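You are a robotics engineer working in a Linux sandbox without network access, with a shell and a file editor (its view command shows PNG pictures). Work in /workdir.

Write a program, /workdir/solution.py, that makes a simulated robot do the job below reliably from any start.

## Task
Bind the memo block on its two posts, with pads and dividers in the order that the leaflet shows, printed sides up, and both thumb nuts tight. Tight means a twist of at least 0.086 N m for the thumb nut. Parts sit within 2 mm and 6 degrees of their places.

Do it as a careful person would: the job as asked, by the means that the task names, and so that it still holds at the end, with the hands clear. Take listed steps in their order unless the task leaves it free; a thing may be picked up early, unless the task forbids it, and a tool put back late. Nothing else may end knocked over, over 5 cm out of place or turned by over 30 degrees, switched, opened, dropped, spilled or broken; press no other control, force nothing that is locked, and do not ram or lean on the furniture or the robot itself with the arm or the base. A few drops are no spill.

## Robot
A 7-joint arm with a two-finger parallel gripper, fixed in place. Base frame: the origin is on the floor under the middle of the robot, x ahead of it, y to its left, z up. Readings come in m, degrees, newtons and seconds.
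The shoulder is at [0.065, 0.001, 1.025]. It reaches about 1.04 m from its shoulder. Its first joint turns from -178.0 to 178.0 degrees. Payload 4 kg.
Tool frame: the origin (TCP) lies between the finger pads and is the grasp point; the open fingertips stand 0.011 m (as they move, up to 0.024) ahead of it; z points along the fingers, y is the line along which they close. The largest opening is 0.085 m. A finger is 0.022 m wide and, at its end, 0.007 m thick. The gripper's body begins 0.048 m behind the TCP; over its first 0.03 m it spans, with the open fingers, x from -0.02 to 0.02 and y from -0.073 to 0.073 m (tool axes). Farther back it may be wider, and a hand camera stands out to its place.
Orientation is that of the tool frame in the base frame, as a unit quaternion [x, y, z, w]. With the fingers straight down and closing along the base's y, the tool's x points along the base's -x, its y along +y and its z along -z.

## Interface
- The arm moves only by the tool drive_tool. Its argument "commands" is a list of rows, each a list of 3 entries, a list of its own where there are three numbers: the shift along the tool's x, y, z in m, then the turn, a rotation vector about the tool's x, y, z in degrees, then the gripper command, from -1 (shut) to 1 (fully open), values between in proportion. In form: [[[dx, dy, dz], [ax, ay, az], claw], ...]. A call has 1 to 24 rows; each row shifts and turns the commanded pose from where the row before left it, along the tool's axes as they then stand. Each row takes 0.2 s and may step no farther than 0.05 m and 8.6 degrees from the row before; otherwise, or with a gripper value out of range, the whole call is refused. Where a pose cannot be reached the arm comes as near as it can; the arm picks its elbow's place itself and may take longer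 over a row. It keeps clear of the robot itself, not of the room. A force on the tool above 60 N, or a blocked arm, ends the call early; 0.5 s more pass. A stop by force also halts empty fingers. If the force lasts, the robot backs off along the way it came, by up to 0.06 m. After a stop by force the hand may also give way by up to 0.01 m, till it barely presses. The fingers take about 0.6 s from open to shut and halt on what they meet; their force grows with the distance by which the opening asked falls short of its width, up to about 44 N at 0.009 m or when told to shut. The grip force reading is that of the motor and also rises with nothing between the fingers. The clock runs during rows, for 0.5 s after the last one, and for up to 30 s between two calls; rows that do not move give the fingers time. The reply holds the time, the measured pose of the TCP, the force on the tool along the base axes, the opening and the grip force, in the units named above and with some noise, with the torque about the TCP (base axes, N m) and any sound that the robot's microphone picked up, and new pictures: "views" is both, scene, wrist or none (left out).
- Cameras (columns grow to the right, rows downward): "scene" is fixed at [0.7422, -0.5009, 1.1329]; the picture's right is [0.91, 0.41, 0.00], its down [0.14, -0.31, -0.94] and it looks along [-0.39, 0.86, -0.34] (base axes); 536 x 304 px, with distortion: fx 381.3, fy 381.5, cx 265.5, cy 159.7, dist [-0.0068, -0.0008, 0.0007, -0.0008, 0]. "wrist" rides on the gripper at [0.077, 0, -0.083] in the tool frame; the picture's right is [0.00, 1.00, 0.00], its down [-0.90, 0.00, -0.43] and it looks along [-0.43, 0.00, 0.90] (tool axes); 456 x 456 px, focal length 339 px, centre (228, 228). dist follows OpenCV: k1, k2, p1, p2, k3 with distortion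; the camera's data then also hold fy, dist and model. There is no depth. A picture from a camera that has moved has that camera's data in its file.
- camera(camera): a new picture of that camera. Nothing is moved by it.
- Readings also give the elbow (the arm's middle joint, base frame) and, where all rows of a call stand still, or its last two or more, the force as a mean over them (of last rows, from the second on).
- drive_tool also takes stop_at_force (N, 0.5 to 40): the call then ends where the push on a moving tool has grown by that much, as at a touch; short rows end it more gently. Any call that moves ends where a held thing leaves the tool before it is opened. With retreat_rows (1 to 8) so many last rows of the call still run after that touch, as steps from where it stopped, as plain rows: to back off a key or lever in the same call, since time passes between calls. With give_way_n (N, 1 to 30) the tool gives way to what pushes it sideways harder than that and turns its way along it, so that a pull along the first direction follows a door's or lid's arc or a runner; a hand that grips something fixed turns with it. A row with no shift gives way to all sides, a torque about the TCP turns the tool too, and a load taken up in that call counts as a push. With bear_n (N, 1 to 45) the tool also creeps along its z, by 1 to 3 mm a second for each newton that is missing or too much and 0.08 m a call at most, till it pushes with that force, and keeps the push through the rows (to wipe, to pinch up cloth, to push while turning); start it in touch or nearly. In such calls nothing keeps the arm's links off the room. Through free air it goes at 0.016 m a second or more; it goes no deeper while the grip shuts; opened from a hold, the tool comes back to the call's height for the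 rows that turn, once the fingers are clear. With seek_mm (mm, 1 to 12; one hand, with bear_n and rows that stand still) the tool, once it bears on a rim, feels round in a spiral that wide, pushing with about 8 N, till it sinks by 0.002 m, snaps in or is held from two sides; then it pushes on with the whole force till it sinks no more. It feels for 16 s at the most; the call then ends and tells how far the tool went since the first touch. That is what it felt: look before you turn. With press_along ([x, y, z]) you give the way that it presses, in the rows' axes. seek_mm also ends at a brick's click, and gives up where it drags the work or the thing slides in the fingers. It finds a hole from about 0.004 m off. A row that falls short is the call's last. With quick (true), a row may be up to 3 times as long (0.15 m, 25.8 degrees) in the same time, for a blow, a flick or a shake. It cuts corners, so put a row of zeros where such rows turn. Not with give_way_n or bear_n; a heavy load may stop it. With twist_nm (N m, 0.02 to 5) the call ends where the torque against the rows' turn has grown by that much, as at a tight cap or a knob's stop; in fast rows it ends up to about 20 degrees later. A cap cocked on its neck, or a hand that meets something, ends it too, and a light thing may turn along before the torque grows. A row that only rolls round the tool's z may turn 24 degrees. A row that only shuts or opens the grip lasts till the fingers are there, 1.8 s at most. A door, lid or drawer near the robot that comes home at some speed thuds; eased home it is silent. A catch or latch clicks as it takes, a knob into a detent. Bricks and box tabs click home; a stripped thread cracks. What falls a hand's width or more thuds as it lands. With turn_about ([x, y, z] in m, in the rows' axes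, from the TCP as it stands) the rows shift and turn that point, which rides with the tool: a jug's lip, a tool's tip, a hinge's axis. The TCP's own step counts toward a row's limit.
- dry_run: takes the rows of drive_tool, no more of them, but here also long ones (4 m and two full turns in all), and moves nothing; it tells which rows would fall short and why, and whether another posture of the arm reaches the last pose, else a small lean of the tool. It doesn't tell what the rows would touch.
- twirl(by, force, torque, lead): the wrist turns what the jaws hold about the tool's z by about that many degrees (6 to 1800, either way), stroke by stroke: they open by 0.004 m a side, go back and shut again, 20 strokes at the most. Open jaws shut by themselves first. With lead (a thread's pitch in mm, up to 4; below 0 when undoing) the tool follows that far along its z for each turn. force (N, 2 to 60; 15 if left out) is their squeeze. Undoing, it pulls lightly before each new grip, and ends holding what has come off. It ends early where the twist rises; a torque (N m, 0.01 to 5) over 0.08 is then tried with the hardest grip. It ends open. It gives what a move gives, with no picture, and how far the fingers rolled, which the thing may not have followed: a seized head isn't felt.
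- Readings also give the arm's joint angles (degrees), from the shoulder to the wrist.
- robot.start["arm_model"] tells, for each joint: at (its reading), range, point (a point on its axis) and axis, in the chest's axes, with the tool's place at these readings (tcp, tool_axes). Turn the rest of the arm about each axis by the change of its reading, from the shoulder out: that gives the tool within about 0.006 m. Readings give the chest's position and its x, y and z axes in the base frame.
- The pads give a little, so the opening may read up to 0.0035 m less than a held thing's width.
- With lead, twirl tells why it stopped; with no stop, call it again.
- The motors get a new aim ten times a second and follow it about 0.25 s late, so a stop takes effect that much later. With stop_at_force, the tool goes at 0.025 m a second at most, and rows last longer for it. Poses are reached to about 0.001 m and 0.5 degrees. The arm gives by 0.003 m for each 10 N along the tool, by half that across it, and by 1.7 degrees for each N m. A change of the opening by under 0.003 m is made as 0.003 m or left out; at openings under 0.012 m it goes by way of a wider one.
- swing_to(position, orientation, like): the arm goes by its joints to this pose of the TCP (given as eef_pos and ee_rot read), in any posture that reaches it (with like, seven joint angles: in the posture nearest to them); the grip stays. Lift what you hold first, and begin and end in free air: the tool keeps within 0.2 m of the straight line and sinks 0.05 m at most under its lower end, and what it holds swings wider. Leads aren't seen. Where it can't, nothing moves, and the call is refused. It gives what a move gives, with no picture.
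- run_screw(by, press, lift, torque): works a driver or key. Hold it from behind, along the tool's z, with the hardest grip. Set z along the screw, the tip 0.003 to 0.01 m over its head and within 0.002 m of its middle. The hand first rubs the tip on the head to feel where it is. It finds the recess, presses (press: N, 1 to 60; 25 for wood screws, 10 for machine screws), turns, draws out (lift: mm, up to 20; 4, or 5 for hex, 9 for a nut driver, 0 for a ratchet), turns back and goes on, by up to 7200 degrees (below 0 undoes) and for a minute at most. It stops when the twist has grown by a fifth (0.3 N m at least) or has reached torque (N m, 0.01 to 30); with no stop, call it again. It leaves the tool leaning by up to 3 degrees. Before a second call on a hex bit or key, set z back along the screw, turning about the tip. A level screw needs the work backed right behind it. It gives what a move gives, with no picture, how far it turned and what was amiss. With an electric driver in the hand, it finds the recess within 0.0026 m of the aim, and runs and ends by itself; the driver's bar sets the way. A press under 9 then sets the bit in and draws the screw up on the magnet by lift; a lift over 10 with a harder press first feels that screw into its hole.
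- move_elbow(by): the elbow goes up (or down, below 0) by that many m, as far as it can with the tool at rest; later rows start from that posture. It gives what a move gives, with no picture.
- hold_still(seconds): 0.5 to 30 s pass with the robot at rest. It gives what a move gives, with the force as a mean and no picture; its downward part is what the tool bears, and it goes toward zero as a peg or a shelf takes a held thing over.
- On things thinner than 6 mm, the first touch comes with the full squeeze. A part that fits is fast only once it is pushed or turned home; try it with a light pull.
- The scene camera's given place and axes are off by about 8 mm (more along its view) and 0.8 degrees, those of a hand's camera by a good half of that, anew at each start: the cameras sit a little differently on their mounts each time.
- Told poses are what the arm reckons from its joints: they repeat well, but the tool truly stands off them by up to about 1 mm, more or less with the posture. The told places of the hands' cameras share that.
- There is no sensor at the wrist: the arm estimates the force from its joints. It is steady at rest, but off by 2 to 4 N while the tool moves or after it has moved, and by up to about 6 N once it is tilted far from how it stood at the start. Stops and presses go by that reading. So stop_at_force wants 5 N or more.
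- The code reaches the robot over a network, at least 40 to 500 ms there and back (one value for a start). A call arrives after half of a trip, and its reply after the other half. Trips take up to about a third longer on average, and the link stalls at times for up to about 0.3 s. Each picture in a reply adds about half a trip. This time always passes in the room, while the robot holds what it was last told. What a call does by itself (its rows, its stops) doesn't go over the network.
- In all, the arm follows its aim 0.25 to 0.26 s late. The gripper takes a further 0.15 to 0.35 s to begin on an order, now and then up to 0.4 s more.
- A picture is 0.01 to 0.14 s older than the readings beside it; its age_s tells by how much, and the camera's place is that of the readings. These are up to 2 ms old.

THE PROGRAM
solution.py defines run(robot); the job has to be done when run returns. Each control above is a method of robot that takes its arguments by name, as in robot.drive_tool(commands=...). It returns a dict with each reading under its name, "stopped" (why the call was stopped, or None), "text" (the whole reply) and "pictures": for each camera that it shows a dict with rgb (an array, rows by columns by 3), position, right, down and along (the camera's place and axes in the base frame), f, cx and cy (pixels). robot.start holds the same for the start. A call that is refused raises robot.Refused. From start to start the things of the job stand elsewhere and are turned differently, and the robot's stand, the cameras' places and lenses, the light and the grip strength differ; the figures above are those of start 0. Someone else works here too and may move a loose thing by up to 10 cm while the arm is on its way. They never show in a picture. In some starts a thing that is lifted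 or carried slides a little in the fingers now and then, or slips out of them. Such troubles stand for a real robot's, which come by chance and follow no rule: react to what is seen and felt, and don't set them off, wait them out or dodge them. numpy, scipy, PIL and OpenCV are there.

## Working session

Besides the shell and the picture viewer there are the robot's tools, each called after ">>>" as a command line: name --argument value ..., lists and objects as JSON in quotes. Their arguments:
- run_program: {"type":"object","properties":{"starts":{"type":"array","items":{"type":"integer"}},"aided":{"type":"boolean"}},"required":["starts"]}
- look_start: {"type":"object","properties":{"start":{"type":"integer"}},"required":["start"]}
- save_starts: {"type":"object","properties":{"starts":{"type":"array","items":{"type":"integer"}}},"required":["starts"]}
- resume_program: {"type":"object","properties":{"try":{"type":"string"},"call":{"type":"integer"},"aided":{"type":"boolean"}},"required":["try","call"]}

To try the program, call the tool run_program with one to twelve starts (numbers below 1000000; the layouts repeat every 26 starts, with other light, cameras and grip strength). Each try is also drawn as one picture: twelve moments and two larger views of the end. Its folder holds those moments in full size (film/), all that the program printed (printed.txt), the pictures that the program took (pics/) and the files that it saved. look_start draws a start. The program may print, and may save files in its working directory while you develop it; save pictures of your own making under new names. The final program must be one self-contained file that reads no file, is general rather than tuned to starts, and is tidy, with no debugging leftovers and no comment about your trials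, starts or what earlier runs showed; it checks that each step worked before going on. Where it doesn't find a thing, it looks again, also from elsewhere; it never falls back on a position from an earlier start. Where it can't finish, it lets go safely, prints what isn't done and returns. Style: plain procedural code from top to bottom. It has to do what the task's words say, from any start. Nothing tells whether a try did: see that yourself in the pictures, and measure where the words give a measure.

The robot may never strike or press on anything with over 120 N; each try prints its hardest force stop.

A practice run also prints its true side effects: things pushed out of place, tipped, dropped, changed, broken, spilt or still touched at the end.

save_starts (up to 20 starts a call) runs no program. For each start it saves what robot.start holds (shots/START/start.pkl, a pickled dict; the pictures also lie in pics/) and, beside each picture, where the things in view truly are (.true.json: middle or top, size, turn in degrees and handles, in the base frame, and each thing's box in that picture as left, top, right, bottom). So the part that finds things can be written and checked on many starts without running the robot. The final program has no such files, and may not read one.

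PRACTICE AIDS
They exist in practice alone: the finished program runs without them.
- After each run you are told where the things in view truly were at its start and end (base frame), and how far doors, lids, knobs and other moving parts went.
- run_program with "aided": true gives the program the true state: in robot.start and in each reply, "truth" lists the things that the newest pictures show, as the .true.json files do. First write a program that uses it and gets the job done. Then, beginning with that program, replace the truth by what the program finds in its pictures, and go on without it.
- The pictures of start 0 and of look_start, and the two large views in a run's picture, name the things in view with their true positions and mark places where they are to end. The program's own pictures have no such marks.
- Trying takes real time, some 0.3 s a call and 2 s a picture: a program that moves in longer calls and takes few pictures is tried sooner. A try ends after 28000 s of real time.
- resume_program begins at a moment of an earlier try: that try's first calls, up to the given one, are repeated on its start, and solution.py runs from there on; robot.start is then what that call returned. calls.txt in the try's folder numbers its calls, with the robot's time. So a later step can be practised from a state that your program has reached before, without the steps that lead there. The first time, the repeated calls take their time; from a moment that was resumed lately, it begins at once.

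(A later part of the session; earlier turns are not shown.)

```bash
cd /workdir && cat src/t_mech5.py src/t_mech4.py | cut -c1-220; grep -h -A14 "  *tighten" runs/050_start184/log.txt | cut -c1-220 | head -40
```

```text
import pickle,time
def run(robot):
    job=Record(robot=robot,gap=FULL_GAP); note(job,robot.start)
    out=[]
    def st(tag):
        r=job.reading; off=inverse(job.aim)@job.tool
        print(tag,r['clock'],r['eef_pos'],'off',np.round(off[:3,3]*1000,1),'F',r['contact_force'],'gap',r['finger_gap'],r['grip_force'],(r['stopped'] or '')[:40],r.get('sound',''))
    def shot(tag):
        r=robot.camera(camera='wrist'); out.append(dict(tag=tag,pic=r['pictures']['wrist'],tool=job.tool,gap=job.reading['finger_gap']))
        return r
    def touch(d,f=5,v=None):
        v=job.aim[:3,2] if v is None else v
        n=int(np.ceil(d/0.003))
        return not follow(job,[shifted(job.aim,v*d*k/n) for k in range(1,n+1)],stop_at_force=f)
    def grip(g): follow(job,[job.aim],g)
    def lift(h): move(job,shifted(job.aim,UP*h))
    x,y,yaw,u=0.376,0.636,-49,-0.018
    c=np.array([x,y,0.755+0.0207-0.005])+toward(yaw+90)*0.004+toward(yaw)*u
    G=pose(c,fingers_down(yaw))
    move(job,shifted(G,UP*0.1),gap=0.064); move(job,shifted(G,UP*0.01)); touch(0.01)
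    grip(0.046); st('grip'); lift(0.08)
    c=np.array([0.435,0.35,0.765]); G=pose(c,fingers_down(-49))
    move(job,shifted(G,UP*0.08),G); touch(0.01); grip(0.06); st('put'); lift(0.02)
    def trial(lean,roll,back,dy=0,skew=0,g=0.06,close=0.046):
        R=fingers_down(-49+skew,lean)@turn('x',roll)
        G=pose(c*[1,1,0]+UP*(0.74+0.008)-R[:,2]*tip_ahead(g)+R[:,0]*0.011*np.sign(lean)+R[:,1]*dy-toward(-49)*0.004,R)
        move(job,shifted(G,UP*0.02),G,gap=g); touch(0.012,5,-UP); z=job.tool[2,3]
        if back: lift(back)
        grip(close)
        z1=job.tool[2,3]; lift(0.01); ok=job.reading['grip_force']>10
        s='%s %.4f %.4f %.4f %s'%((lean,roll,back,dy,skew,g),z,z1,job.reading['finger_gap'],'OK' if ok else 'fail'); lift(-0.009); grip(0.06); lift(0.02)
        return ok,s
    for t in ((-12,0,0.001),(12,1,0),(12,-1,0),(12,2,0),(20,-2,0),(12,0,0,0.002),(12,0,0.001,-0.002),(20,0,0.001,0.003,0,0.064),(12,0,0.001,0,3,0.064),(0,0,0,0,3),(6,0,0),(25,3,0)):
        ok,s=trial(*t); print(s)
        if not ok or len(t)>3:
            ok,s=trial(20,0,0.002,0,0,0.07); print('     recentre',s)
    lift(0.1)
import pickle,time
def run(robot):
    job=Record(robot=robot,gap=FULL_GAP); note(job,robot.start)
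    out=[]
    def st(tag):
        r=job.reading; off=inverse(job.aim)@job.tool
        print(tag,r['clock'],r['eef_pos'],'off',np.round(off[:3,3]*1000,1),'F',r['contact_force'],'gap',r['finger_gap'],r['grip_force'],(r['stopped'] or '')[:40],r.get('sound',''))
    def shot(tag):
        r=robot.camera(camera='wrist'); out.append(dict(tag=tag,pic=r['pictures']['wrist'],tool=job.tool,gap=job.reading['finger_gap']))
        return r
    def touch(d,f=5,v=None):
        v=job.aim[:3,2] if v is None else v
        n=int(np.ceil(d/0.003))
        return not follow(job,[shifted(job.aim,v*d*k/n) for k in range(1,n+1)],stop_at_force=f)
    def grip(g): follow(job,[job.aim],g)
    def lift(h): move(job,shifted(job.aim,UP*h))
    x,y,yaw,u=0.376,0.636,-49,-0.018
    c=np.array([x,y,0.755+0.0207-0.005])+toward(yaw+90)*0.004+toward(yaw)*u
    G=pose(c,fingers_down(yaw))
    move(job,shifted(G,UP*0.1),gap=0.064); move(job,shifted(G,UP*0.01)); touch(0.01)
    grip(0.046); st('grip'); lift(0.08)
    c=np.array([0.435,0.35,0.765]); G=pose(c,fingers_down(-49))
    move(job,shifted(G,UP*0.08),G); touch(0.01); grip(0.06); st('put'); lift(0.02)
    for k,(lean,g,back) in enumerate(((0,0.06,0),(0,0.06,0.001),(0,0.06,0.002),(0,0.066,0.002),(0,0.058,-0.001),(20,0.06,0),(20,0.06,0.0015),(35,0.06,0))):
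        R=fingers_down(-49,lean)
        G=pose(c*[1,1,0]+UP*(0.74+0.006)-R[:,2]*0.019+R[:,0]*0.011*(lean>0),R)
        move(job,shifted(G,UP*0.02),G,gap=g); touch(0.012,5,-UP); st('touch %s'%((lean,g,back),))
        if back: lift(back)
        grip(0.046); st('  grip'); lift(0.01); st('  lift'); shot('l'); lift(-0.009); grip(0.06); lift(0.02)
    lift(0.1)
    pickle.dump(out,open('out.pkl','wb'))
 1193 v123  tighten -> True 
 1195 v123 screw_on -> True 
 1195 v123 pick_up nut True
 1198 v124  best_grasp nut -> plan(spin30 lean0 shift0 depth9.5 cost0.0 roll7 direct) (402.2 152.7 753.3 y0.8 t0.0)
 1201 v125  best_grasp nut -> plan(spin30 lean0 shift0 depth9.5 cost0.0 roll6 direct) (402.3 152.7 753.3 y0.5 t0.0)
 1208 v125  feel  -> -0.06m  z767.5
 1213 v126  refit_held  -> 0.41m (0.2 0.0 14.5 y29.8 t0.2) gap21.5 F22
 1213 v126 pick_up -> True gap21.5 F22
 1213 v126 bore_contrast  -> 0.94 0.94
 1213 v126 screw_on
 1213 v126  hover_over_posts
 1213 v126   sighting_pose (399.0 393.7 840.2 y49.3 t0.0) -> (350.2 383.0 844.2 y49.3 t0.0) [-28.  41.   4.]
 1220 v127   refit_held  -> 0.00m (0.2 0.0 14.5 y29.8 t0.2) gap21.5 F22
 1220 v127   refit_base  -> True (401.7 354.1 766.2 y67.2 t0.0)
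 1223 v128   refit_held  -> 0.00m (0.2 0.0 14.5 y29.8 t0.2) gap21.5 F22
--
 1432 v128  tighten -> True 
 1433 v128 screw_on -> True 
```

```bash
cd /workdir && cmp solution.py runs/055_start197/solution.py && cmp solution.py runs/056_start220/solution.py && echo "same file as tried"; grep -n "^import\|^from\|#\|print(" solution.py | cut -c1-150; cat runs/05[56]_start*/printed.txt | sed 's/again:.*//' | sort | uniq -c; grep -l Lost runs/05[56]_start*/printed.txt | wc -l
```

```text
same file as tried
2:from types import SimpleNamespace as Record
4:import cv2
5:import numpy as np
6:from scipy.optimize import least_squares, linear_sum_assignment
7:from scipy.spatial.transform import Rotation
13:# The arm and its hand, in the tool's axes where they belong to the tool.
25:# How things are handled.
33:# Colours from shade to full light, as log(red / green), log(blue / green) and log(green), less those of the table.
65:# How far a fit may move a thing, along and about its own axes.
76:# ---------------------------------------------------------------- geometry
166:# ---------------------------------------------------------------- moving the arm
292:# ---------------------------------------------------------------- pictures
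385:# ---------------------------------------------------------------- the things of the job
459:# ---------------------------------------------------------------- colours
512:# ---------------------------------------------------------------- finding things in pictures
727:# ---------------------------------------------------------------- the scene
1120:# ---------------------------------------------------------------- keeping clear of things
1274:# ---------------------------------------------------------------- choosing grasps and places
1528:# ---------------------------------------------------------------- looking around
1658:# ---------------------------------------------------------------- picking up and setting down
1698:        print('Lost from the fingers, to be picked up again:', job.held.name)
1854:# ---------------------------------------------------------------- binding
2015:        print('Not done for sure: a nut sits fast on its post, but has not run down as it should.')
2056:        print('Not done: the leaflet or the base was not found.')
2061:            print('Not done:', ', '.join(rest.name for rest in things[done:]))
     16 Lost from the fingers, to be picked up 
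8
```

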